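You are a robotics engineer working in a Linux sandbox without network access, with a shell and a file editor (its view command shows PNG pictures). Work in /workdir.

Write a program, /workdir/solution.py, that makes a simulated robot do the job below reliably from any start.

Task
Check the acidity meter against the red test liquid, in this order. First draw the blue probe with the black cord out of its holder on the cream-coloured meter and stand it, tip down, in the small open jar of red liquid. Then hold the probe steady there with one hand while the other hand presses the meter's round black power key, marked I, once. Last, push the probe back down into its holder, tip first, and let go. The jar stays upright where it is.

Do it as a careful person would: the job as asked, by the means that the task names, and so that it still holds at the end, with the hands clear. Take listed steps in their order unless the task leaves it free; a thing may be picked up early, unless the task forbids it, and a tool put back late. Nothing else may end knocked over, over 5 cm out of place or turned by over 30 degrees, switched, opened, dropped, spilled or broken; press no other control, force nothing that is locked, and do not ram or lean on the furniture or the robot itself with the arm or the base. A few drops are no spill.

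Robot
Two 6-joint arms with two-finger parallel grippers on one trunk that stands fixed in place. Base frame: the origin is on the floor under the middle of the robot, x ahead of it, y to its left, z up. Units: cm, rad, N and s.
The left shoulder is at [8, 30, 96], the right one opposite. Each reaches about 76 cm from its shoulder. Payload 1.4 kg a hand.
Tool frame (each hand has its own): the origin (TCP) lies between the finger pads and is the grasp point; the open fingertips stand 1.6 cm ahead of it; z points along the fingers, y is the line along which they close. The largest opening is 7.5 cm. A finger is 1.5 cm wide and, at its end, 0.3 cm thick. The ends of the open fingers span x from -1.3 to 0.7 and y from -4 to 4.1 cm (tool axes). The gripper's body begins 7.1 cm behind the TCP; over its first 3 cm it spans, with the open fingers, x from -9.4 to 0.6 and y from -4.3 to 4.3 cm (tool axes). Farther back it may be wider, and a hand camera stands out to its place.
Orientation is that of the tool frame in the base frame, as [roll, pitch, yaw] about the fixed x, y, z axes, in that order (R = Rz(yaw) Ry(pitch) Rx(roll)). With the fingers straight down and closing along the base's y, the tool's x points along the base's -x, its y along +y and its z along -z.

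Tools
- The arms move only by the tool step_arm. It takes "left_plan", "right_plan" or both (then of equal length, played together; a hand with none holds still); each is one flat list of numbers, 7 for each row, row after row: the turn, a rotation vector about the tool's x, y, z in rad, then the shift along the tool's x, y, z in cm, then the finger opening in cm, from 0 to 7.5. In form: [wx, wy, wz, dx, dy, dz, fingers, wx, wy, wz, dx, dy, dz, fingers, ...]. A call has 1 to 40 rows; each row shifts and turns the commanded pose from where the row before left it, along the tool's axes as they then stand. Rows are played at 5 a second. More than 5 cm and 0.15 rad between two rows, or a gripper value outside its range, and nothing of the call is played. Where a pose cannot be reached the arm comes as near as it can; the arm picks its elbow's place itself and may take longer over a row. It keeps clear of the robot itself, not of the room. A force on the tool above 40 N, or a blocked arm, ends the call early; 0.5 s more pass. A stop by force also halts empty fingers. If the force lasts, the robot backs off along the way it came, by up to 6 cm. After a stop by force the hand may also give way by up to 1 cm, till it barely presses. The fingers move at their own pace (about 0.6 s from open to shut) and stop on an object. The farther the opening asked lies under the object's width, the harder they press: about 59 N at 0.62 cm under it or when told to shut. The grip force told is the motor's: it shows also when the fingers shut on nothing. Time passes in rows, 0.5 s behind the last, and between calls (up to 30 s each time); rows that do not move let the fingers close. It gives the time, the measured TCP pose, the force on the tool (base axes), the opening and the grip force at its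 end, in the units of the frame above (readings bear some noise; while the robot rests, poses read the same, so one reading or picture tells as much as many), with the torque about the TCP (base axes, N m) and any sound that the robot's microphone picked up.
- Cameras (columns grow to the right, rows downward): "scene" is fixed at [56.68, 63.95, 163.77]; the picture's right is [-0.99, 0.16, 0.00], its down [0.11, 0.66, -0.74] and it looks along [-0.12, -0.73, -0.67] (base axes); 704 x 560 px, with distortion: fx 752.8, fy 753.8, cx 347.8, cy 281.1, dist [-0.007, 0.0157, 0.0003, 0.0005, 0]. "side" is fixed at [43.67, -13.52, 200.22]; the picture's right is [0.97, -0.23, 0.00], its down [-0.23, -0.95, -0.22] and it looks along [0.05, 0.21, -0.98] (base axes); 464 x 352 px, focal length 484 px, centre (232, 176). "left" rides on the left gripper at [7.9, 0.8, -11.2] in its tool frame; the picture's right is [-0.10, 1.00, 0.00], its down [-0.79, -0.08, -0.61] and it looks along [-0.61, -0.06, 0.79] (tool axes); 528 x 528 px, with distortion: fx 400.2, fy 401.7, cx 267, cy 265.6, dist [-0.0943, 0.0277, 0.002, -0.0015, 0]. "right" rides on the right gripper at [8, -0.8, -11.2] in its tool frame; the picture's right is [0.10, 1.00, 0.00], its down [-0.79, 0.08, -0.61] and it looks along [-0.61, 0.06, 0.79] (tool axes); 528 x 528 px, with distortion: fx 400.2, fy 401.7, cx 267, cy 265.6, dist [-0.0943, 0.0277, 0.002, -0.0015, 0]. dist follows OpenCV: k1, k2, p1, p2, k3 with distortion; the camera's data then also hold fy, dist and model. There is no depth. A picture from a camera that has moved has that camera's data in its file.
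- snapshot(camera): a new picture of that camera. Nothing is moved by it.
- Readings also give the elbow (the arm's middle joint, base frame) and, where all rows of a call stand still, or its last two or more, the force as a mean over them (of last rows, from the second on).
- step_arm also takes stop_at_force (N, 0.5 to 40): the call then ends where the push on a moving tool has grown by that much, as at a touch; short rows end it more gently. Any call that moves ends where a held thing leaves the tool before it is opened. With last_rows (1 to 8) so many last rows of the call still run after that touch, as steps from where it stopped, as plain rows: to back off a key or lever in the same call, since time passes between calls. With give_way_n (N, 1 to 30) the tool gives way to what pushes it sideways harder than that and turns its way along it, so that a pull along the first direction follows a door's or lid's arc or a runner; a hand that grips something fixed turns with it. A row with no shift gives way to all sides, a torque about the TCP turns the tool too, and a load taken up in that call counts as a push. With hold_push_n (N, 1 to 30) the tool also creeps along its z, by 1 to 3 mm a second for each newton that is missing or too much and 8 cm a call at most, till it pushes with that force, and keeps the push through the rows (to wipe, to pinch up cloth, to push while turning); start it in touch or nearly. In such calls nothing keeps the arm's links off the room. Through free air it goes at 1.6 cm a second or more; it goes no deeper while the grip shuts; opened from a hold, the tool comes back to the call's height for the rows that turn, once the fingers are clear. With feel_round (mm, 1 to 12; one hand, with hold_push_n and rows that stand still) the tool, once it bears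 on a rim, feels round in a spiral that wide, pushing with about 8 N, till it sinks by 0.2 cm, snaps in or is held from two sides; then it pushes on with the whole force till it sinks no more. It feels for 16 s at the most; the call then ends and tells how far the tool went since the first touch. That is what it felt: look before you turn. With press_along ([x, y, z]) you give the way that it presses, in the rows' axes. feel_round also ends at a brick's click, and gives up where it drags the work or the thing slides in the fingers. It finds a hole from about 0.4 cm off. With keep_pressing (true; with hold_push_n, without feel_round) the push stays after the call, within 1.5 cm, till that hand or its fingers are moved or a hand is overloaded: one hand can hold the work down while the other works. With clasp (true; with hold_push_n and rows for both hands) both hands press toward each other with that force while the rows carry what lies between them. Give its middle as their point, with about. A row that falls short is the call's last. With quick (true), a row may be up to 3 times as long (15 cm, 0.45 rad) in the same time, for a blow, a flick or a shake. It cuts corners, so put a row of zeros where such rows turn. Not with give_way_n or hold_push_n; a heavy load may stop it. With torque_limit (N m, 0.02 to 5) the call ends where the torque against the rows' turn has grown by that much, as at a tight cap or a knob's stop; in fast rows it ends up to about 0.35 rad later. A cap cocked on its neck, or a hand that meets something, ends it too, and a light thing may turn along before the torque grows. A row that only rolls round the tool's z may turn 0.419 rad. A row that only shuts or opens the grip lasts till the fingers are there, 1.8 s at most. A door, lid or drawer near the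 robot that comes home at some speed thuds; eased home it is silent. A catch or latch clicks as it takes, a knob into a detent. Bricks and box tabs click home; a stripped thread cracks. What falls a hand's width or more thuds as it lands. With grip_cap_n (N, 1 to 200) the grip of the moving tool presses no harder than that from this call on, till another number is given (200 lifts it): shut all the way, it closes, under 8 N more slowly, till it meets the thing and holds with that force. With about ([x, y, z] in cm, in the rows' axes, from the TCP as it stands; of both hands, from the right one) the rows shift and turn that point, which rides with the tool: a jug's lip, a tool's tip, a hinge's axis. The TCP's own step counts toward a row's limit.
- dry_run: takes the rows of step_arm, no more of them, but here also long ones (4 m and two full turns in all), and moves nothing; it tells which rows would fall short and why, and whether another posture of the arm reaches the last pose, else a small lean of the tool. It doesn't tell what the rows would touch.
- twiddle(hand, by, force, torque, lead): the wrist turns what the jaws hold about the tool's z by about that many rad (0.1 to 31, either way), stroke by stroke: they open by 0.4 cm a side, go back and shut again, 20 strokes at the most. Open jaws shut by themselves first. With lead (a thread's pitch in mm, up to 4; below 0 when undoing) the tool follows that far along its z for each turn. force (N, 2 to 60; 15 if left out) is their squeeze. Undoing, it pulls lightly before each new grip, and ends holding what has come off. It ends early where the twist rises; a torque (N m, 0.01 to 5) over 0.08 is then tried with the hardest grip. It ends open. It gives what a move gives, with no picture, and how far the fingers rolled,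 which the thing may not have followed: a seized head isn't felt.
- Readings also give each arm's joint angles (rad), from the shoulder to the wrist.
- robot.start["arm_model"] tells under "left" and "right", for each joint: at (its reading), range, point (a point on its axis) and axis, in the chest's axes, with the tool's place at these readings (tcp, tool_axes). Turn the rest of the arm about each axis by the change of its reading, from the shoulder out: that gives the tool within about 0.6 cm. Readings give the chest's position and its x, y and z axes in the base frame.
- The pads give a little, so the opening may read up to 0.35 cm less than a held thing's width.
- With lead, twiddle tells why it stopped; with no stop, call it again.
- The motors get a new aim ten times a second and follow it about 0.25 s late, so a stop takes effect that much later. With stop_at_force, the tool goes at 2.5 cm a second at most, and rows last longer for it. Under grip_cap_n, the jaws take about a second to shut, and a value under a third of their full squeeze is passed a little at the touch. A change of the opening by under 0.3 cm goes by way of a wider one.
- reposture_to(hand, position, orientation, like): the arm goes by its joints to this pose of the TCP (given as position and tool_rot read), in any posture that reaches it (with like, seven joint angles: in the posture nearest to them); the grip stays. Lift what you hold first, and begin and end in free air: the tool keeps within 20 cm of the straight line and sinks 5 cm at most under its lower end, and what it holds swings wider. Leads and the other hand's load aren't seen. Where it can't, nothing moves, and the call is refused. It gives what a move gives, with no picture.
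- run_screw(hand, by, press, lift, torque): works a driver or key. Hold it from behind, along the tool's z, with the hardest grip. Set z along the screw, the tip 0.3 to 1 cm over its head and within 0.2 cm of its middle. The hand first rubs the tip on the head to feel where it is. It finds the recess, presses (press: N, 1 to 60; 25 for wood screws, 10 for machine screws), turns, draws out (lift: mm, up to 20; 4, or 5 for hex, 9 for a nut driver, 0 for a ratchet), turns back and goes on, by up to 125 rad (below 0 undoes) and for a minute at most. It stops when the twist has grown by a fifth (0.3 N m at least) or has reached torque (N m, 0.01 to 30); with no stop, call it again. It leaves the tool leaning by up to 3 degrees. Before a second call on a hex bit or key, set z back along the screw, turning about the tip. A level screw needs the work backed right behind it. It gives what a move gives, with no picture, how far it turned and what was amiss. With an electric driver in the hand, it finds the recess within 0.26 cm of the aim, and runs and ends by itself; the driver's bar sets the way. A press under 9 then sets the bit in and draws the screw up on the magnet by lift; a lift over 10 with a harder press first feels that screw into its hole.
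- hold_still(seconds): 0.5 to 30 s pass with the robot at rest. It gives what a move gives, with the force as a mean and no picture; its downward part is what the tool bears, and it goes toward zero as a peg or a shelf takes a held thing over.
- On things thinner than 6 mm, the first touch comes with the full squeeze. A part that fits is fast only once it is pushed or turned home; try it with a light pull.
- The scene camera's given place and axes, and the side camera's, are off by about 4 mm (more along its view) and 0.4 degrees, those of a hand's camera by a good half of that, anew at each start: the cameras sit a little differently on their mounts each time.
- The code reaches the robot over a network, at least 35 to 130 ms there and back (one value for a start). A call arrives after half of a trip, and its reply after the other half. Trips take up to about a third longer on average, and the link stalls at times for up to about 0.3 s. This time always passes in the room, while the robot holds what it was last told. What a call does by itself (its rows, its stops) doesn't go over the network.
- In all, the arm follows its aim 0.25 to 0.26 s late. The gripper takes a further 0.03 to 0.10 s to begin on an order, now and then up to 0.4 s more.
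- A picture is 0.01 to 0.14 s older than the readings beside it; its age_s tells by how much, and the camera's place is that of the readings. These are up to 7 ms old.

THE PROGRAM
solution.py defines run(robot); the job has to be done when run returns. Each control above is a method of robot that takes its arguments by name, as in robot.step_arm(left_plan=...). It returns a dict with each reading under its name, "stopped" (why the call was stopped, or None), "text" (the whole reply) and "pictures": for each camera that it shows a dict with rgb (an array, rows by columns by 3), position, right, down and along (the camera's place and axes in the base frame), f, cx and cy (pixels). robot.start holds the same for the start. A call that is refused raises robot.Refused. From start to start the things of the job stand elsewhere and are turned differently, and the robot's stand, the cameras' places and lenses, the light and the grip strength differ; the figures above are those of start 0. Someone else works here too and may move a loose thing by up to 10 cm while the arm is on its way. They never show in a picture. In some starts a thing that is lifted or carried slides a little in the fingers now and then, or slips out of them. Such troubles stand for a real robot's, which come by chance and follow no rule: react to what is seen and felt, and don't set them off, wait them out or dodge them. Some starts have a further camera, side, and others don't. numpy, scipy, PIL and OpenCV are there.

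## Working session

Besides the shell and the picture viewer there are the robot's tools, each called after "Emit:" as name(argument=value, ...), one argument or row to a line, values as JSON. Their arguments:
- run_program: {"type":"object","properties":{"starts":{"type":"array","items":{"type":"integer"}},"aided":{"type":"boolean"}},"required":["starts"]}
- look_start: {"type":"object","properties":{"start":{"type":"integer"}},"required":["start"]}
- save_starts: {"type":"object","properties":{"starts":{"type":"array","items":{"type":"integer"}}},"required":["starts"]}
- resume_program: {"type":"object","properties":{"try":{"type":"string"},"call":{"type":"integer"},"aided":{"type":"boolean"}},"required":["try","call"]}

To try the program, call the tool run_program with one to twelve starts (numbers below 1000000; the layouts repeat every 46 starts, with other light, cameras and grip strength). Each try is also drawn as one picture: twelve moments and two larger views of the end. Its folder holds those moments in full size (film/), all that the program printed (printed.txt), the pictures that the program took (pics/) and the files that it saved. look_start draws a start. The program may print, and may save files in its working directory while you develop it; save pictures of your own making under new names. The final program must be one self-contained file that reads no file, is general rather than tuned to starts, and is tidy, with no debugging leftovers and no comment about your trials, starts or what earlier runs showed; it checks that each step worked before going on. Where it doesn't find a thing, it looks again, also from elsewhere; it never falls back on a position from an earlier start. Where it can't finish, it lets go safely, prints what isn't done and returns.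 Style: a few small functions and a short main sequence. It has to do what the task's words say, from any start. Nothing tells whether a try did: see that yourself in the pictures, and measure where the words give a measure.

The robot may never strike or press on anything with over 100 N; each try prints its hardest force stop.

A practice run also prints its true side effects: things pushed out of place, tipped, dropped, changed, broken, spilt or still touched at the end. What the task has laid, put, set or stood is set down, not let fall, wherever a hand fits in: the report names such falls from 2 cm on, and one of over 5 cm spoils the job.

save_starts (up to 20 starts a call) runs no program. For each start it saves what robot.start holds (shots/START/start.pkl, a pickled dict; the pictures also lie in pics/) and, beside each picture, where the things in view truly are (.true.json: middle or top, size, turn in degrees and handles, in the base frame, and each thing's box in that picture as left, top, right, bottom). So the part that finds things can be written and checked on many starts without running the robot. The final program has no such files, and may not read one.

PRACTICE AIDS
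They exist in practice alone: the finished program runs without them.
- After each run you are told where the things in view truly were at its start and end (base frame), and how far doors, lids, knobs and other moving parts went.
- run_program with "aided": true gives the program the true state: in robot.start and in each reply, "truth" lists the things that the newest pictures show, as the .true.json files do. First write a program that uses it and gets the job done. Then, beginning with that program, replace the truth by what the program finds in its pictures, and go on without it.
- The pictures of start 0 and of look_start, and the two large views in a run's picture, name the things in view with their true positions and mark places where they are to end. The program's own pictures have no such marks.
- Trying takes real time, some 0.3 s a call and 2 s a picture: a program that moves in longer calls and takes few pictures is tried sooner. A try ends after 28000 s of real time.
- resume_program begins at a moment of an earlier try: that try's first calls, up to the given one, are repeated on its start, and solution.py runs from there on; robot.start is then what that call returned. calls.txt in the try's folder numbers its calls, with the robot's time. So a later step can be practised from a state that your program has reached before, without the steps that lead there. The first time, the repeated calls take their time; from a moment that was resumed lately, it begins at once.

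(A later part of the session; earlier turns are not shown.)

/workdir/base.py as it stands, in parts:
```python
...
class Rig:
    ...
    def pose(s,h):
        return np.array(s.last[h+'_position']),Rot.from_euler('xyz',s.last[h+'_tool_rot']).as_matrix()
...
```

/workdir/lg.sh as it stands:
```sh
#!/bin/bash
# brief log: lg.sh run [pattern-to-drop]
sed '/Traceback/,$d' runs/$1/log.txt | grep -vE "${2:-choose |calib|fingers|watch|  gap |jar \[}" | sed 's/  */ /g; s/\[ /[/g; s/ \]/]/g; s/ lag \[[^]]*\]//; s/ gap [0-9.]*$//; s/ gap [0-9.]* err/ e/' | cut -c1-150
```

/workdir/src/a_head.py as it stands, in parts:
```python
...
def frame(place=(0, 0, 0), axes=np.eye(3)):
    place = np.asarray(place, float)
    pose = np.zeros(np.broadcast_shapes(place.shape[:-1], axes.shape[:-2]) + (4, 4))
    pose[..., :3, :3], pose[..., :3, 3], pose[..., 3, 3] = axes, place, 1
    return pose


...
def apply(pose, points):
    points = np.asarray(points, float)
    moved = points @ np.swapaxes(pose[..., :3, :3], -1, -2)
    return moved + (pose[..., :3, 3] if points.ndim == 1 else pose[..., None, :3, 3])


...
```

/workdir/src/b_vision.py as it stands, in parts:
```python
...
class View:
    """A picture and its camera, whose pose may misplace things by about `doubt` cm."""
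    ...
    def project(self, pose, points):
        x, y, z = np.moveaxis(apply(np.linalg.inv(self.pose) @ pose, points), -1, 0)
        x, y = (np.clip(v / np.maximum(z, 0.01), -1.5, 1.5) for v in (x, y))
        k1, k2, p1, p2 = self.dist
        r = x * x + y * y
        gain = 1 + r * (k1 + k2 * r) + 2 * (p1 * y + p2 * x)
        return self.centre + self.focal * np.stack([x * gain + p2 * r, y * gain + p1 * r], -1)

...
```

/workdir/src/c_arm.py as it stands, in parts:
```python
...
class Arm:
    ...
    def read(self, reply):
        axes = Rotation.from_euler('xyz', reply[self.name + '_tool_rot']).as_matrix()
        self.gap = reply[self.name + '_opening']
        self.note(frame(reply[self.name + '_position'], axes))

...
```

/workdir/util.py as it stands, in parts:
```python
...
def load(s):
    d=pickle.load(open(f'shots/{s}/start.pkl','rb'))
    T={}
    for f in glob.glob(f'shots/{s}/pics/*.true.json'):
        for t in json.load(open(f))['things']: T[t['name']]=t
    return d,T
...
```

```bash
cd /workdir; grep -vE "watch|jar \[|fingers|stops so far|choose|meter\?" runs/031_start211/log.txt | awk '($1>=161 && $1<=210) || ($1>=226 && $1<=246)' | sed 's/  */ /g; s/\[ /[/g; s/ \]/]/g' | cut -c1-170
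```

```text
161 342 follow l [-54.9 43.3 25.64] [18. 55. -1.] lag [0.3 0.1 -0.8 0.8 0. 0.1] gap 7.49 err [-0.09 -0.03 0.08]
162 351 follow r [-0.45 0.11 12.43] [21. -23. 1.] lag [-0.3 -0.2 1.1 -1.8 0.4 0.2] gap 1.4 err [0.09 0.29 -0.41]
163 358 follow l [-17.45 8.44 15.73] [-34. 35. 0.] lag [-0.4 0.4 1.2 -1.2 -0. -0.1] gap 7.49 err [0.1 0.11 0.85]
166 358 calib left [0.89] before [-0.08 -0. -0.04] [0.3 1. -1.3 -1.4 0.1 -1.4] [-1.65 0.24 0.2]
166 358 probe [-1.4 -0.05 20.09] tip [-0.52 0.48 12.66] tilt 7.8 [0.5 0.94 0.] TRUE [-1.6 0.1 20.1] tilt 8
166 358 held [-1.19 0.01 12.1] pitch -15 gap 1.4
167 362 follow r [-0.76 -0.01 9.69] [21. -17. 0.] lag [-0.2 0.3 -0.5 -0.6 0.4 -0.4] gap 1.4 err [0.16 0.27 -0.7]
168 364 steer r [3, 4] [-0.42 -0.19 9.91] [20. -18. 0.] lag [-0.2 -0. -0.5 -1.3 0.2 -0.2] gap 1.4
169 366 steer r [3, 4] [-0.19 -0.12 9.85] [20. -19. 0.] lag [-0.2 -0.6 -0.5 -1.1 -0. -0.2] gap 1.4
172 366 calib left [0.89] before [-0.05 0.03 0.] [0.3 1. -1.2 -1.5 0.1 -1.4] [-1.65 0.24 0.22]
172 366 probe [-0.63 -0.26 17.15] tip [-0.19 -0.01 9.67] tilt 3.9 [0.5 0.94 0.] TRUE [-0.7 -0.2 17.2] tilt 5
172 366 held [-1.21 -0.03 12.17] pitch -15 gap 1.4
173 369 steer r [1] [-0.22 -0.03 8.79] [20. -18. 0.] lag [-0.2 -0.9 -0.5 -0.5 0.1 -0.2] gap 1.4
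174 370 steer r [1] [-0.14 -0.06 9.75] [20. -19. 0.] lag [-0.2 0.4 -0.5 -0.6 0.1 -0.] gap 1.4
177 370 calib left [0.91] before [-0.03 -0.01 0.01] [0.3 1.1 -1.3 -1.4 0.1 -1.4] [-1.67 0.21 0.22]
177 370 probe [-0.64 -0.26 17.22] tip [-0.18 -0. 9.74] tilt 4.0 [0.5 0.98 0.] TRUE [-0.7 -0.3 17.2] tilt 5
177 370 held [-1.17 -0.05 12.07] pitch -15 gap 1.4
178 373 steer r [1] [-0.19 -0.08 9.03] [20. -18. 0.] lag [-0.2 -0.5 -0.5 -0.9 -0. -0.] gap 1.4
179 374 steer r [1] [-0.16 -0.13 10.8] [20. -20. 0.] lag [-0.2 0.1 -0.5 -0.6 0. -0.] gap 1.4
180 376 steer r [1] [-0.13 -0.07 9.92] [20. -19. 0.] lag [-0.2 -0.2 -0.5 -0.4 -0. -0.] gap 1.4
180 376 line_up right
181 383 follow l [-55.28 43.14 25.59] [19. 56. -0.] lag [0. -0.2 0. 0.3 0.1 -0.1] gap 7.49 err [-0.23 0.04 -0.13]
182 388 follow r [-0.66 0.11 12.53] [22. -20. -0.] lag [-0.3 0.3 -0.5 -0.1 0.4 0.1] gap 1.4 err [0.02 0.31 -0.21]
183 395 follow l [-14.19 9.67 13.73] [-40. 28. 1.] lag [-0.2 0.8 -0. -0.1 0.2 0.2] gap 7.49 err [0.15 0.04 0.63]
186 395 calib left [0.87] before [-0.06 0.04 0.01] [0.3 1.2 -1.6 -1.1 0. -1.3] [-1.64 0.17 0.21]
186 395 probe [-1.32 -0.19 19.91] tip [-0.68 0.14 12.44] tilt 5.5 [0.46 0.98 0.] TRUE [-1.4 -0.1 19.9] tilt 6
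186 395 held [-1.09 -0.03 12.06] pitch -15 gap 1.4
187 398 steer r [1] [-0.78 0.1 12.12] [22. -20. -0.] lag [-0.3 0.6 -0.5 -0.4 0.3 0.1] gap 1.4
188 400 steer r [1] [-0.73 0.07 11.71] [22. -20. 0.] lag [-0.3 0.8 -0.5 -0.4 0. 0.] gap 1.4
189 402 steer r [1] [-0.56 0.06 9.99] [22. -18. 0.] lag [-0.3 0.1 -0.5 -0.4 0.1 0.1] gap 1.4
190 404 steer r [1] [-0.49 0.08 9.73] [22. -18. 0.] lag [-0.3 0.1 -0.5 -0.1 -0.1 0.1] gap 1.4
191 405 steer r [3, 4] [-0.33 0.01 8.67] [21. -18. 0.] lag [-0.2 -0.9 -0.5 -0.4 0.4 0.] gap 1.4
192 406 steer r [3, 4] [-0.29 0. 8.74] [21. -18. 0.] lag [-0.2 -1. -0.5 -0.3 0.5 -0.] gap 1.4
193 408 steer r [3, 4] [-0.26 -0.06 8.9] [21. -19. 0.] lag [-0.2 -0.9 -0.5 -0.6 0.5 0.] gap 1.4
196 408 calib left [0.87] before [-0.01 0.06 0.06] [0.2 1.2 -1.7 -1.1 0. -1.3] [-1.65 0.19 0.23]
196 408 probe [-0.53 -0.36 16.15] tip [-0.12 -0.12 8.67] tilt 3.6 [0.5 0.98 0.] TRUE [-0.6 -0.3 16.2] tilt 4
196 408 held [-1.1 0.01 12.19] pitch -15 gap 1.4
197 411 steer r [1] [-0.16 -0.18 9.74] [21. -20. 0.] lag [-0.2 0.2 -0.5 -0.1 0.4 0.] gap 1.4
198 413 steer r [1] [-0.08 -0.19 9.02] [21. -19. 0.] lag [-0.2 0.2 -0.5 -0.1 0.3 0.] gap 1.4
199 414 steer r [1] [-0.08 -0.08 8.42] [21. -19. 0.] lag [-0.3 0.2 -0.5 0.1 0.2 -0.] gap 1.4
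200 416 steer r [1] [-0.02 -0.18 8.36] [21. -19. 0.] lag [-0.2 0.8 -0.5 -0.1 0.1 -0.] gap 1.4
201 418 steer r [1] [0.16 -0.04 8.09] [21. -19. 0.] lag [-0.2 0.6 -0.5 1.2 0.2 -0.] gap 1.4
202 419 steer r [1] [0.33 -0.02 8.04] [21. -20. 0.] lag [-0.2 0.7 -0.5 2.5 0.2 -0.] gap 1.4
205 419 calib left [0.87] before [-0.01 0.04 0.02] [0.2 1.2 -1.7 -1.1 -0. -1.4] [-1.65 0.19 0.24]
205 419 probe [-0.03 -0.47 15.64] tip [0.71 -0.24 8.18] tilt 5.9 [0.46 0.9 0.] TRUE [-0.2 -0.3 15.6] tilt 6
205 419 held [-1.13 0.13 11.99] pitch -14 gap 1.4
206 422 steer r [1] [0.21 -0.12 8.32] [21. -20. 0.] lag [-0.2 -0. -0.5 1.7 0.1 0.] gap 1.4
207 424 steer r [1] [0.08 -0.19 8.39] [21. -19. 0.] lag [-0.1 -0.6 -0.5 0.7 0.3 -0.1] gap 1.4
208 426 steer r [1] [-0.08 -0.27 8.55] [20. -18. 1.] lag [-0.2 -1. -0.5 -0.4 0. -0.] gap 1.4
209 428 steer r [1] [-0.19 -0.35 9.63] [21. -19. 0.] lag [-0.1 -0.9 -0.5 -0.7 0.2 -0.1] gap 1.4
210 429 steer r [1] [-0.13 -0.25 10.28] [21. -20. 1.] lag [-0.2 -0.9 -0.5 -0.1 0.1 -0.] gap 1.4
210 429 line_up right
226 460 calib left [0.8] before [0.08 0.04 0.02] [0.2 1.1 -1.1 -1.6 0. -1.3] [-1.7 0.33 0.33]
226 460 probe [-0.61 -0.44 18.15] tip [0.06 -0.14 10.69] tilt 5.6 [0.5 0.96 0.] TRUE [-0.7 -0.5 18.2] tilt 7
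226 460 held [-1.17 -0.06 12.11] pitch -16 gap 1.4
227 464 steer r [1] [0.06 -0.21 10.76] [20. -21. 0.] lag [-0.2 -0.1 -0.5 -0. 0. -0.1] gap 1.4
228 465 steer r [1] [0.08 -0.21 10.33] [20. -21. 0.] lag [-0.2 0.1 -0.5 0. 0. -0.1] gap 1.4
229 467 steer r [1] [0.06 -0.18 9.74] [20. -20. 0.] lag [-0.2 0.3 -0.5 -0.2 0. -0.1] gap 1.4
230 468 steer r [3, 4] [-0.05 -0.09 9.24] [21. -19. 0.] lag [-0.2 0.2 -0.5 0. -0.2 -0.1] gap 1.4
231 470 steer r [3, 4] [-0.08 -0.02 8.51] [21. -19. -0.] lag [-0.2 -0.4 -0.5 0.7 -0.2 -0.] gap 1.4
232 471 steer r [3, 4] [-0.19 -0.1 8.58] [21. -18. -0.] lag [-0.2 -0. -0.5 0.3 -0.4 -0.] gap 1.4
235 471 calib left [0.78] before [0.09 0.05 -0.01] [0.1 1.1 -1.1 -1.7 -0. -1.3] [-1.72 0.32 0.35]
235 471 probe [-0.53 -0.3 16.02] tip [-0.13 -0.13 8.53] tilt 3.3 [0.48 0.96 0.] TRUE [-0.5 -0.3 16.] tilt 4
235 471 held [-1.06 0.01 12.06] pitch -15 gap 1.4
236 474 steer r [1] [-0.18 -0.16 8.54] [21. -18. -0.] lag [-0.2 0.4 -0.5 0.4 -0.3 0.] gap 1.4
237 476 steer r [1] [0.04 -0.06 8.46] [21. -19. -0.] lag [-0.3 0.3 -0.5 2.1 -0.4 0.] gap 1.4
238 478 steer r [1] [0.06 -0.04 8.41] [21. -19. -0.] lag [-0.3 0.8 -0.5 2. -0.3 0.] gap 1.4
239 479 steer r [1] [0.18 -0.07 8.26] [21. -20. -0.] lag [-0.2 1. -0.5 2.8 -0.4 0.1] gap 1.4
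240 481 steer r [1] [0.49 0.07 8.1] [21. -21. -0.] lag [-0.2 0.8 -0.5 4.7 -0.2 0.] gap 1.4
243 481 calib left [0.73] before [0.06 0.07 0.01] [0.1 1.2 -1.1 -1.7 -0. -1.3] [-1.71 0.33 0.35]
243 481 probe [-0.04 -0.11 15.7] tip [0.74 0.15 8.25] tilt 6.3 [0.46 0.92 0.] TRUE [0. -0.1 15.6] tilt 7
243 481 held [-1.22 -0.03 11.85] pitch -15 gap 1.4
244 484 steer r [1] [0.36 0.05 8.38] [21. -21. -0.] lag [-0.2 0. -0.5 4.2 -0.1 0.] gap 1.4
245 486 steer r [1] [-0.16 -0.09 7.98] [21. -18. -0.] lag [-0.2 0. -0.5 0.5 -0.1 0.] gap 1.4
246 488 steer r [1] [-0.22 -0.13 9.16] [21. -19. -0.] lag [-0.3 -0.1 -0.5 0.2 -0.2 0.1] gap 1.4
```

```bash
cd /workdir; ./lg.sh 031_start233 "watch|jar \[|fingers|stops so far|calib|choose [lr]|  gap" | awk '$1>=140' | cut -c1-140 | tail -62
```

```text
159 334 probe [-0.77 -0.06 19.71] tip [-0.02 0.18 12.25] tilt 6.1 [0.5 0.92 1.] TRUE [-0.7 -0.1 19.7] tilt 6
159 334 held [-1.33 -0.29 11.84] pitch -14
160 336 steer r [1] [-0.08 0.15 12.21] [20. -20. 1.]
161 338 steer r [1] [-0.02 0.14 12.1] [20. -20. 1.]
162 340 steer r [1] [0.03 0.12 11.57] [20. -19. 1.]
163 341 steer r [1] [0.06 0.14 10.67] [20. -19. 1.]
164 343 steer r [1] [0.13 0.15 10.08] [20. -18. 1.]
165 344 steer r [1] [0.13 0.18 9.47] [20. -18. 1.]
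166 346 steer r [3, 4] [-0.03 0.1 8.58] [20. -16. 1.]
167 347 steer r [3, 4] [-0.26 0.07 8.06] [20. -15. 1.]
170 347 probe [-0.35 -0.01 15.49] tip [-0.08 0.02 7.99] tilt 2.1 [0.5 0.88 0.9] TRUE [-0.3 0. 15.5] tilt 2
170 347 held [-1.33 -0.25 11.8] pitch -13
171 350 steer r [1] [-0.2 -0.05 8.14] [20. -15. 1.]
172 352 steer r [1] [-0.2 -0.1 8.35] [20. -15. 1.]
173 354 steer r [1] [-0.25 -0.07 8.99] [20. -16. 1.]
174 355 steer r [3, 4] [-0.14 0.01 9.72] [20. -16. 0.]
175 357 steer r [3, 4] [-0.16 0.03 9.7] [20. -16. 0.]
178 357 probe [-0.48 -0.01 17.04] tip [-0.08 0.05 9.55] tilt 3.1 [0.5 0.92 0.9] TRUE [-0.4 0. 17.1] tilt 3
178 357 held [-1.38 -0.22 11.85] pitch -14
179 359 steer r [3, 4] [-0.22 0. 9.56] [21. -16. 0.]
180 361 steer r [1] [-0.27 0.03 9.14] [21. -16. 0.]
181 362 steer r [1] [-0.23 0.04 9.16] [21. -16. 0.]
182 364 steer r [1] [-0.19 0.03 8.79] [21. -16. 0.]
183 366 steer r [1] [-0.16 0.05 7.85] [21. -15. 0.]
184 367 steer r [1] [-0.12 0.05 6.69] [21. -14. 0.]
187 367 probe [-0.15 0.14 14.09] tip [-0.05 0.08 6.59] tilt 0.9 [0.5 0.75 0.83] TRUE [-0.1 0.2 14.2] tilt 1
187 367 held [-1.39 -0.21 11.84] pitch -14
188 374 follow r [0.16 0.02 1.32] [21. -15. 1.] e [0.03 -0.18 0.36]
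189 375 steer r [1] [0.16 0.03 1.34] [21. -15. 1.]
190 377 steer r [1] [0.16 0.04 1.35] [21. -15. 1.]
191 379 steer r [1] [0.19 0.07 1.33] [21. -15. 1.]
194 379 meter? 0.5 False [0.55]
194 379 probe [-0.01 0.04 8.95] tip [0.16 0.12 1.45] tilt 1.5 [0.27 0.42 0.48] TRUE [0.1 0. 9.] tilt 2
194 379 held [-1.27 -0.23 11.63] pitch -13
195 381 steer r [1] [0.19 0.08 1.54] [21. -15. 1.]
196 382 steer r [1] [0.2 0.09 1.54] [21. -15. 1.]
197 384 steer r [1] [0.25 0.17 1.64] [21. -15. 1.]
200 384 meter? 0.5 False [0.53]
200 384 probe [0.01 0.01 8.99] tip [0.22 0.14 1.5] tilt 1.9 [0.29 0.38 0.48] TRUE [0.1 0.1 9.1] tilt 2
200 384 held [-1.28 -0.19 11.68] pitch -14
201 386 steer r [1] [0.33 0.15 1.58] [21. -16. 1.]
202 388 steer r [1] [0.35 0.15 1.6] [21. -16. 1.]
203 390 steer r [1] [0.39 0.18 1.61] [21. -16. 1.]
206 390 meter? 0.5 False [0.53]
206 390 probe [0.08 -0.03 9.08] tip [0.34 0.11 1.59] tilt 2.3 [0.29 0.4 0.48] TRUE [0.1 0.1 9.2] tilt 3
206 390 held [-1.24 -0.14 11.63] pitch -14
206 390 TROUBLE stand_in_holder the probe does not go home 
206 390 clear_hands
208 394 steer r [1] [0.53 0.18 1.74] [21. -17. 1.]
209 396 steer r [1] [0.53 0.2 1.72] [21. -17. 1.]
210 397 steer r [1] [0.6 0.23 1.77] [21. -17. 1.]
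211 399 steer r [1] [0.65 0.26 1.84] [21. -18. 1.]
211 399 let_go right
213 409 follow r [-5.69 -2.85 17.65] [21. -17. 1.] e [0.18 -0.21 -0.65]
216 409 METER [0.25 0.27 -0.] -2.0
216 409 probe [0.31 0.32 8.49] tip [0.34 0.33 0.99] tilt 0.2 [0. 0.4 0.44] TRUE [0.4 0.3 8.5] tilt 0
218 420 follow r [-55.28 -37.71 25.99] [-17. 57. -1.] e [-0.07 -0.23 0.14]
219 427 follow l [-54.66 42.59 24.49] [18. 61. 3.] e [-0.13 -0.04 0.04]
220 427 probe [0.29 0.37 8.56] tip [0.33 0.31 1.06] tilt 0.6 [0.46] TRUE [0.4 0.3 8.5] tilt 0
220 427 put_back
220 427 clear_hands
221 427 probe [0.32 0.31 8.5] tip [0.38 0.3 1.] tilt 0.5 [0.46] TRUE [0.4 0.3 8.5] tilt 0
```

```bash
cd /workdir; cat t24.py; ls runs/031_start211 runs/031_start211/pics | head -30; sed -n '194,206p;233,244p' runs/031_start211/calls.txt | cut -c1-200
```

```text
exec(open('fitset.py').read().split("if __name__")[0])
def tiles(run,n,k=-1,r=10,size=330):
    f=[f for f in cases(run) if f['n']==n][k]; p,sh=locate(f['vs'],PROBE,f['guess'],f['spread'],f['pivot']*Z,6000); out=[]
    for v,s in zip(f['vs'],sh):
        im=cv2.imread(v.file); c=v.project(frame(f['true']),[0*Z])[0]; sc=v.focal[0]/np.linalg.norm(f['true']-v.pose[:3,3]); k=size/2/(r*sc)
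        t=cv2.warpAffine(im,np.array([[k,0,size/2-k*c[0]],[0,k,size/2-k*c[1]]]),(size,size),flags=cv2.INTER_CUBIC)
        for q in v.project(p,v.edges(PROBE,p)[0]): cv2.circle(t,tuple((k*(q-c)+size/2).round().astype(int).tolist()),1,(0,255,0),-1)
        cv2.putText(t,f'{run[-3:]} {n} {s:.2f}',(3,14),0,.5,(0,255,255),1); out.append(t)
    return np.hstack((out+[np.zeros_like(out[0])]*3)[:3])
if __name__=='__main__':
    a=sys.argv[1:]; cv2.imwrite('o.png',np.vstack([tiles('runs/'+r,int(n)) for r,n in zip(a[::2],a[1::2])]))
runs/031_start211:
calls.txt
film
film.png
fits.pkl
log.txt
pics
printed.txt
solution.py

runs/031_start211/pics:
000_left.json
000_left.png
000_right.json
000_right.png
000_scene.json
000_scene.png
000_side.json
000_side.png
001_scene.json
001_scene.png
002_scene.json
002_scene.png
009_left.json
009_left.png
010_scene.json
010_scene.png
012_left.json
012_left.png
013_scene.json
194 408.0 s snapshot
195 408.2 s snapshot
196 408.3 s snapshot
197 410.9 s step_arm
198 412.6 s step_arm
199 414.3 s step_arm
200 415.9 s step_arm
201 417.6 s step_arm
202 419.2 s step_arm
203 419.4 s snapshot
204 419.5 s snapshot
205 419.7 s snapshot
206 422.2 s step_arm
233 471.4 s snapshot
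234 471.5 s snapshot
235 471.7 s snapshot
236 474.3 s step_arm
237 476.0 s step_arm
238 477.7 s step_arm
239 479.3 s step_arm
240 481.0 s step_arm
241 481.2 s snapshot
242 481.3 s snapshot
243 481.5 s snapshot
244 484.1 s step_arm
```

```bash
cd /workdir; cd runs/031_start211/pics; python -c "
import cv2,numpy as np
def c(f,x0,y0,s,k=3):
    im=cv2.imread(f); return cv2.resize(im[y0:y0+s,x0:x0+s],(528,528),interpolation=cv2.INTER_CUBIC)
cv2.imwrite('/workdir/o.png',np.vstack([np.hstack([cv2.imread(f) for f in ('233_right.png','234_left.png','194_right.png')]),np.hstack([cv2.imread(f) for f in ('241_right.png','242_left.png','203_right.png')])]))
"
```

```text
[ WARN:0@0.012] global loadsave.cpp:275 findDecoder imread_('233_right.png'): can't open/read file: check file path/integrity
[ WARN:0@0.012] global loadsave.cpp:275 findDecoder imread_('234_left.png'): can't open/read file: check file path/integrity
[ WARN:0@0.012] global loadsave.cpp:275 findDecoder imread_('194_right.png'): can't open/read file: check file path/integrity
[ WARN:0@0.012] global loadsave.cpp:275 findDecoder imread_('241_right.png'): can't open/read file: check file path/integrity
[ WARN:0@0.012] global loadsave.cpp:275 findDecoder imread_('242_left.png'): can't open/read file: check file path/integrity
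[ WARN:0@0.012] global loadsave.cpp:275 findDecoder imread_('203_right.png'): can't open/read file: check file path/integrity
Traceback (most recent call last):
  File "<string>", line 5, in <module>
    cv2.imwrite('/workdir/o.png',np.vstack([np.hstack([cv2.imread(f) for f in ('233_right.png','234_left.png','194_right.png')]),np.hstack([cv2.imread(f) for f in ('241_right.png','242_left.png','203_right.png')])]))
    ~~~~~~~~~~~^^^^^^^^^^^^^^^^^^^^^^^^^^^^^^^^^^^^^^^^^^^^^^^^^^^^^^^^^^^^^^^^^^^^^^^^^^^^^^^^^^^^^^^^^^^^^^^^^^^^^^^^^^^^^^^^^^^^^^^^^^^^^^^^^^^^^^^^^^^^^^^^^^^^^^^^^^^^^^^^^^^^^^^^^^^^^^^^^^^^^^^^^^^^^^^^^^^^^^^^^
cv2.error: OpenCV(4.12.0) :-1: error: (-5:Bad argument) in function 'imwrite'
> Overload resolution failed:
>  - img data type = object is not supported
>  - Expected Ptr<cv::UMat> for argument 'img'
```

View /workdir/o.png

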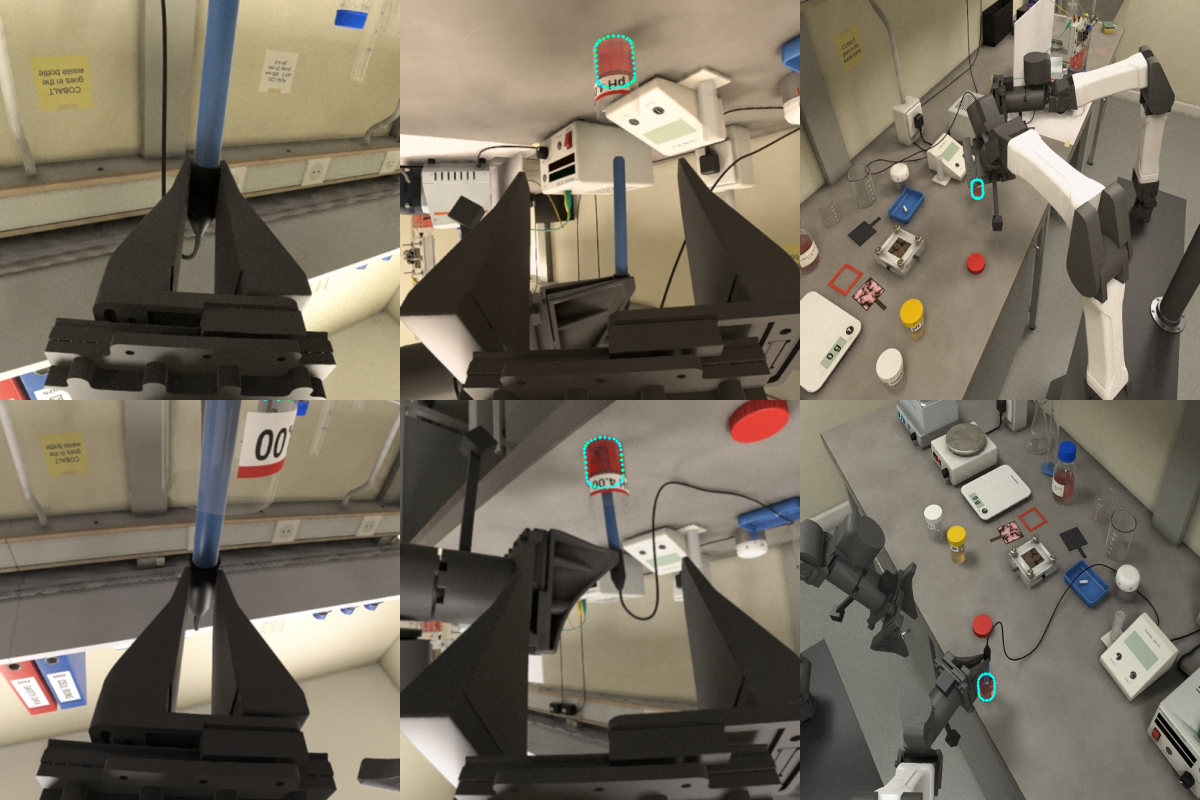

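```bash
cd /workdir; cat fitset.py | head -30; ls runs/031_start211/pics | grep png | tr '\n' ' ' | cut -c1-2500
```

```text
import sys,glob,json,pickle
exec(''.join(open(f'src/{p}.py').read() for p in['a_head','b_vision']))
np.set_printoptions(precision=2,suppress=True,linewidth=200)
def pic(f):
    d=json.load(open(f[:-4]+'.json')); d['rgb']=cv2.imread(f)[...,::-1].copy(); return d
def cases(run):
    fs=[f for f in sorted(glob.glob(run+'/pics/*.png')) if '/000_' not in f]
    for f in pickle.load(open(run+'/fits.pkl','rb')):
        if f['truth'] is None: continue
        vs=[]
        for d in f['views']:
            v=View(pic(fs[d['tag']]),0); v.pose=d['pose']; v.doubt=d['doubt']; v.file=fs[d['tag']]; vs.append(v)
        m0=f.setdefault('first',None)
        f['true']=np.array(f['truth']['centre'])-f['O']+f['m0']; f['vs']=vs; f['run']=run
        c=f['true']-f['m0']; near=np.linalg.norm(apply(f['guess'],7.5*Z)-f['true'])<4.5
        held=f['pivot']>10
        f['kind']='absent' if not near else ('held ' if held else 'stand ')+('free' if c[2]>15 else 'holder' if np.hypot(*c[:2])<3 else 'jar')
        yield f
def report(fit,runs='runs/029*',worst=4):
    from multiprocessing import Pool
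    global _one
    def _one(run):
        out=[]
        for f in cases(run):
            p,sh=fit(f); out.append((f['kind'],run[5:8]+'_'+run.split('start')[1],f['n'],apply(p,7.5*Z)-f['true'],np.degrees(np.arccos(min(1,p[2,2])))-f['truth'].get('tilt',0),sh))
        return out
    with Pool(2) as p: R=sum(p.map(_one,sorted(sum((glob.glob(r) for r in runs.split()),[]))),[])
    for k in sorted({r[0] for r in R}):
        rs=[r for r in R if r[0]==k]
        if k=='absent': print(k,len(rs),'max share',np.sort([r[5].max() for r in rs])[-4:],'sum',np.sort([r[5].sum() for r in rs])[-4:]); continue
000_left.png 000_right.png 000_scene.png 000_side.png 001_scene.png 002_scene.png 009_left.png 010_scene.png 012_left.png 013_scene.png 018_right.png 019_scene.png 021_right.png 022_scene.png 027_left.png 028_scene.png 033_right.png 034_left.png 035_scene.png 044_right.png 045_left.png 046_scene.png 052_right.png 053_left.png 054_scene.png 063_right.png 064_left.png 065_scene.png 072_right.png 073_left.png 074_scene.png 078_right.png 079_left.png 080_scene.png 083_right.png 084_left.png 085_scene.png 090_right.png 091_scene.png 094_left.png 095_right.png 096_scene.png 106_left.png 107_right.png 108_scene.png 111_right.png 112_scene.png 118_right.png 121_right.png 123_right.png 125_right.png 127_right.png 129_right.png 131_right.png 133_right.png 135_right.png 138_right.png 140_right.png 144_right.png 145_scene.png 152_left.png 153_right.png 154_scene.png 157_left.png 158_scene.png 162_right.png 163_left.png 164_scene.png 174_right.png 175_left.png 176_scene.png 179_right.png 180_left.png 181_scene.png 186_right.png 187_left.png 188_scene.png 192_right.png 193_left.png 194_scene.png 197_right.png 198_left.png 199_scene.png 207_right.png 208_left.png 209_scene.png 217_right.png 218_left.png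 219_scene.png 226_right.png 227_left.png 228_scene.png 238_right.png 239_left.png 240_scene.png 248_right.png 249_left.png 250_scene.png 257_right.png 258_left.png 259_scene.png 265_right.png 266_left.png 267_scene.png 284_right.png 285_left.png 286_scene.png 293_right.png 294_left.png 295_scene.png 301_right.png 302_left.png 303_scene.png 309_right.png 310_left.png 311_scene.png 314_right.png 315_left.png 316_scene.png 320_scene.png 322_left.png 323_scene.png 327_right.png 328_left.png 329_scene.png 334_right.png 335_left.png 336_scene.png 338_right.png 339_left.png 340_scene.png 346_right.png 347_left.png 348_scene.png 352_right.png 353_left.png 354_scene.png 371_right.png 372_left.png 373_scene.png 382_right.png 383_left.png 384_scene.png 390_right.png 391_left.png 392_scene.png 399_right.png 400_left.png 401_scene.png 407_right.png 408_left.png 409_scene.png 412_right.png 413_left.png 414_scene.png 418_scene.png 420_left.png 421_scene.png 425_right.png 426_left.png 427_scene.png 432_right.png 433_left.png 434_scene.png 436_right.png 437_left.png 438_scene.png 447_right.png 448_left.png 449_scene.png 453_right.png 454_left.png 455_scene.png 460_right.png 461_left.png 462_scene.png 471_right.png 472_left.png 473_scene.png 480_right.png 481_left.png 482_scene.png 489_rig
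```

```bash
cd /workdir; cat > pv.py <<'E'
# pv.py RUN N ... : the pictures of the probe fit at call N (flipped upright for hands)
import sys,glob,pickle,cv2,numpy as np
run='runs/'+sys.argv[1]; fs=[f for f in sorted(glob.glob(run+'/pics/*.png')) if '/000_' not in f]
F=pickle.load(open(run+'/fits.pkl','rb')); rows=[]
for n in map(int,sys.argv[2:]):
    f=[f for f in F if f['n']==n][-1]; ims=[]
    for v in f['views'][:3]:
        p=fs[v['tag']]; im=cv2.imread(p)
        if 'left' in p or 'right' in p: im=im[::-1,::-1]
        ims.append(cv2.resize(im,(int(528*im.shape[1]/im.shape[0]),528)))
    r=np.hstack(ims); rows.append(np.pad(r,((0,0),(0,1760-r.shape[1]),(0,0))))
cv2.imwrite('o.png',np.vstack(rows))
E
python pv.py 031_start211 235 243
```

```text
(no output)
```

View /workdir/o.png

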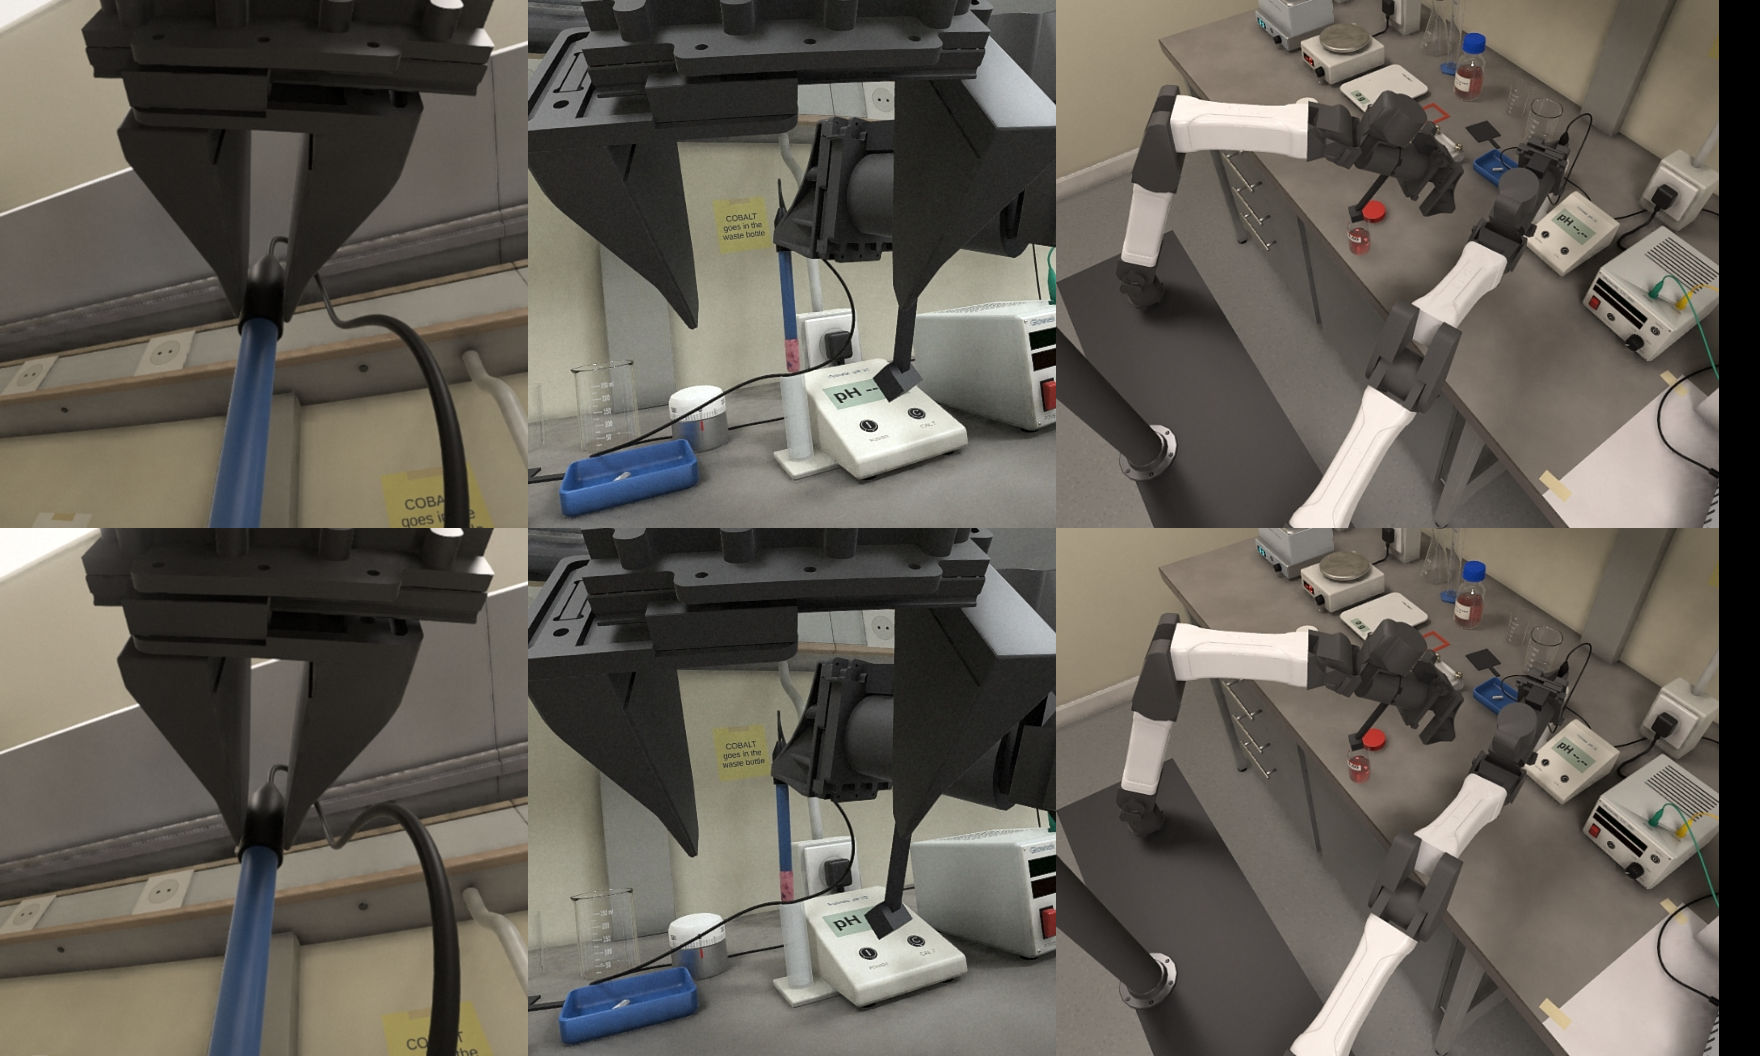

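```bash
cd /workdir; cat > pz.py <<'E'
# pz.py RUN size N ... : the helper's picture round the holder mouth at calls N
import sys,glob,pickle,json
exec(''.join(open(f'src/{p}.py').read() for p in['a_head','b_vision']))
run='runs/'+sys.argv[1]; fs=[f for f in sorted(glob.glob(run+'/pics/*.png')) if '/000_' not in f]
F=pickle.load(open(run+'/fits.pkl','rb')); t=[]; r=float(sys.argv[2])
for n in map(int,sys.argv[3:]):
    f=[f for f in F if f['n']==n][-1]; d=f['views'][1]; v=View.__new__(View); vars(v).update(d)
    im=cv2.imread(fs[d['tag']]); P=apply(f['meter'],8.1*Z); c=v.project(frame(P),[0*Z])[0]; k=-200/(r*v.focal[0]/np.linalg.norm(P-v.pose[:3,3]))
    o=cv2.warpAffine(im,np.array([[k,0,200-k*c[0]],[0,k,200-k*c[1]]]),(400,400),flags=cv2.INTER_CUBIC); cv2.putText(o,str(n),(3,14),0,.5,(0,0,255),1); t.append(o)
t+=[t[0]*0]*(-len(t)%4); cv2.imwrite('o.png',np.vstack([np.hstack(t[i:i+4]) for i in range(0,len(t),4)]))
E
grep -E "held" runs/031_start211/log.txt | awk '$1>160{printf "%s ",$1}'; python pz.py 031_start211 7 166 172 177 186 196 205 226 243
```

```text
166 172 177 186 196 205 216 226 235 243 261 270 278 286 323 329 348 359 367 376 384 424 430 437 448 457 466 472 479 490 500 510 522 528 536 546 561 570 576 585 592 
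```

View /workdir/o.png

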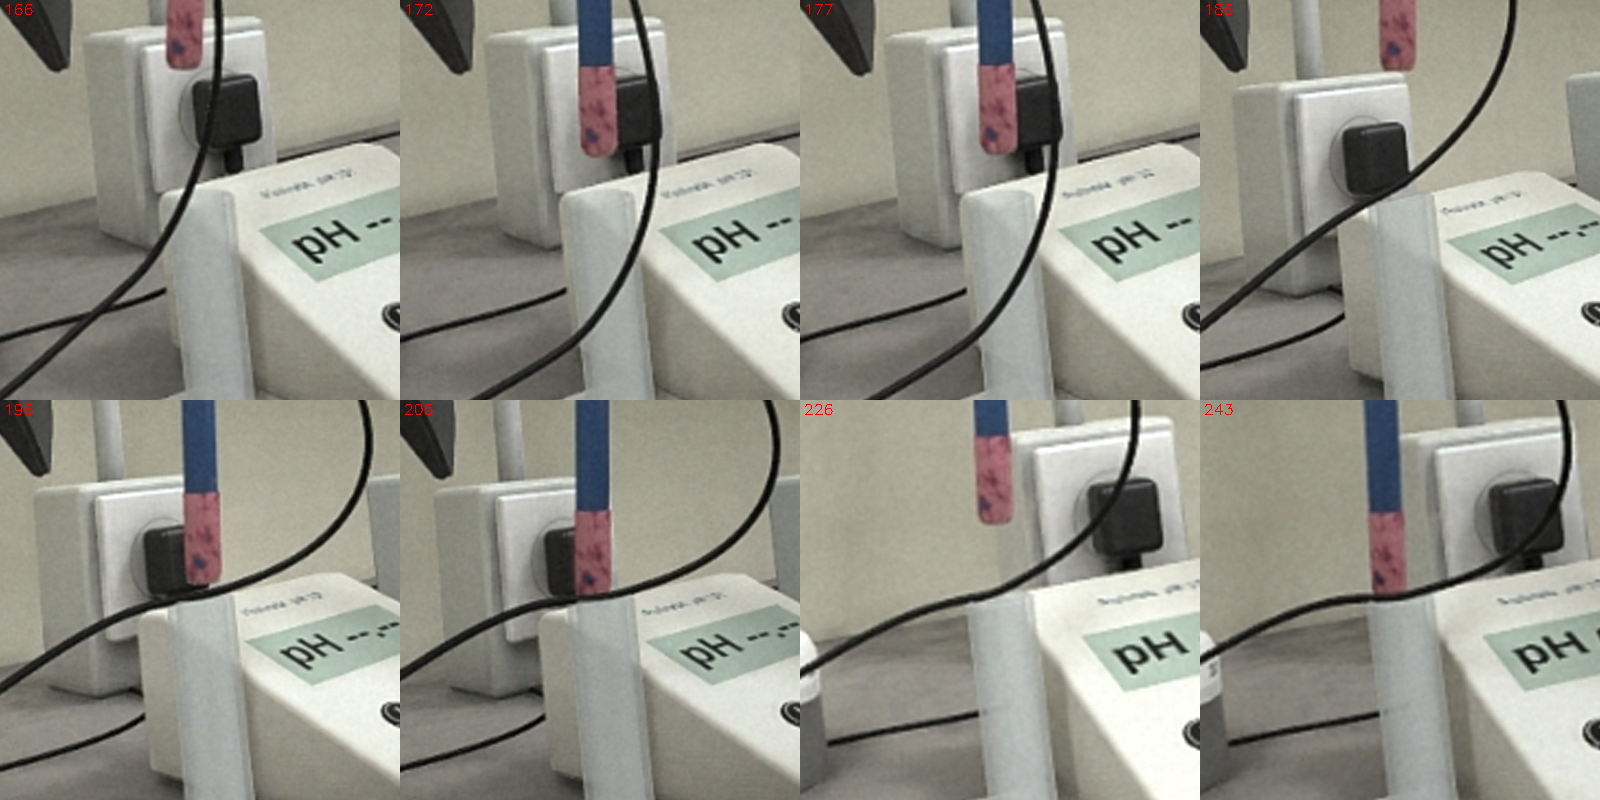

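```bash
cd /workdir; cat exp_elbow.py | head -60; ls runs | grep -E "^02[2-8]" | tr '\n' ' '
```

```text
def run(robot):
    np.set_printoptions(precision=3, suppress=True, linewidth=200)
    cell = Cell(robot)
    LOWEST[2] = 0.25
    last = {}
    step0 = robot.step_arm
    class P:
        def __getattr__(s, k): return getattr(robot, k)
        def step_arm(s, **kw):
            r = step0(**kw); last.update(r); return r
    for arm in (cell.left, cell.right):
        arm.robot = P()
        arm.follow([arm.home], 4)
        q = np.array([0.1 * arm.side, 0.75, 0.8, 0.0, 0.0, 0.0])
        arm.follow([q], 4)
        out = []
        try:
            for e in (0.6, 0.5, 0.45, 0.41, 0.38, 0.36, 0.34, 0.32):
                q = np.array([0.1 * arm.side, 0.75 + (0.8 - e) / 2, e, (0.8 - e) / 2, 0.0, 0.0])
                res = []
                for d in (0, 0.02, -0.02):
                    arm.send([q + d * np.eye(6)[1]], rest=3)
                    j = np.array(last[arm.name + '_joint angles'])
                    res.append((j[3], j[1] - arm.aim[1] + (j[3] - arm.aim[2]) / 2))
                out.append(f"{e}: " + ' '.join(f'{a:.2f}' for a, b in res) + f' s{max(abs(b) for a, b in res):.3f}')
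        except Trouble as t:
            out.append(str(t)[:60])
        print(arm.name, ' | '.join(out))
022_start1 022_start10 022_start41 022_start5 022_start6 023_start10 024_start1 024_start10 024_start41 024_start5 025_start1 025_start10 025_start41 025_start5 026_start10 026_start12 026_start14 026_start17 026_start28 026_start3 026_start4 026_start9 027_start103 027_start105 027_start107 027_start108 027_start110 027_start111 027_start112 027_start113 027_start114 027_start115 027_start116 027_start99 028_start114 028_start115 028_start3 028_start99 
```

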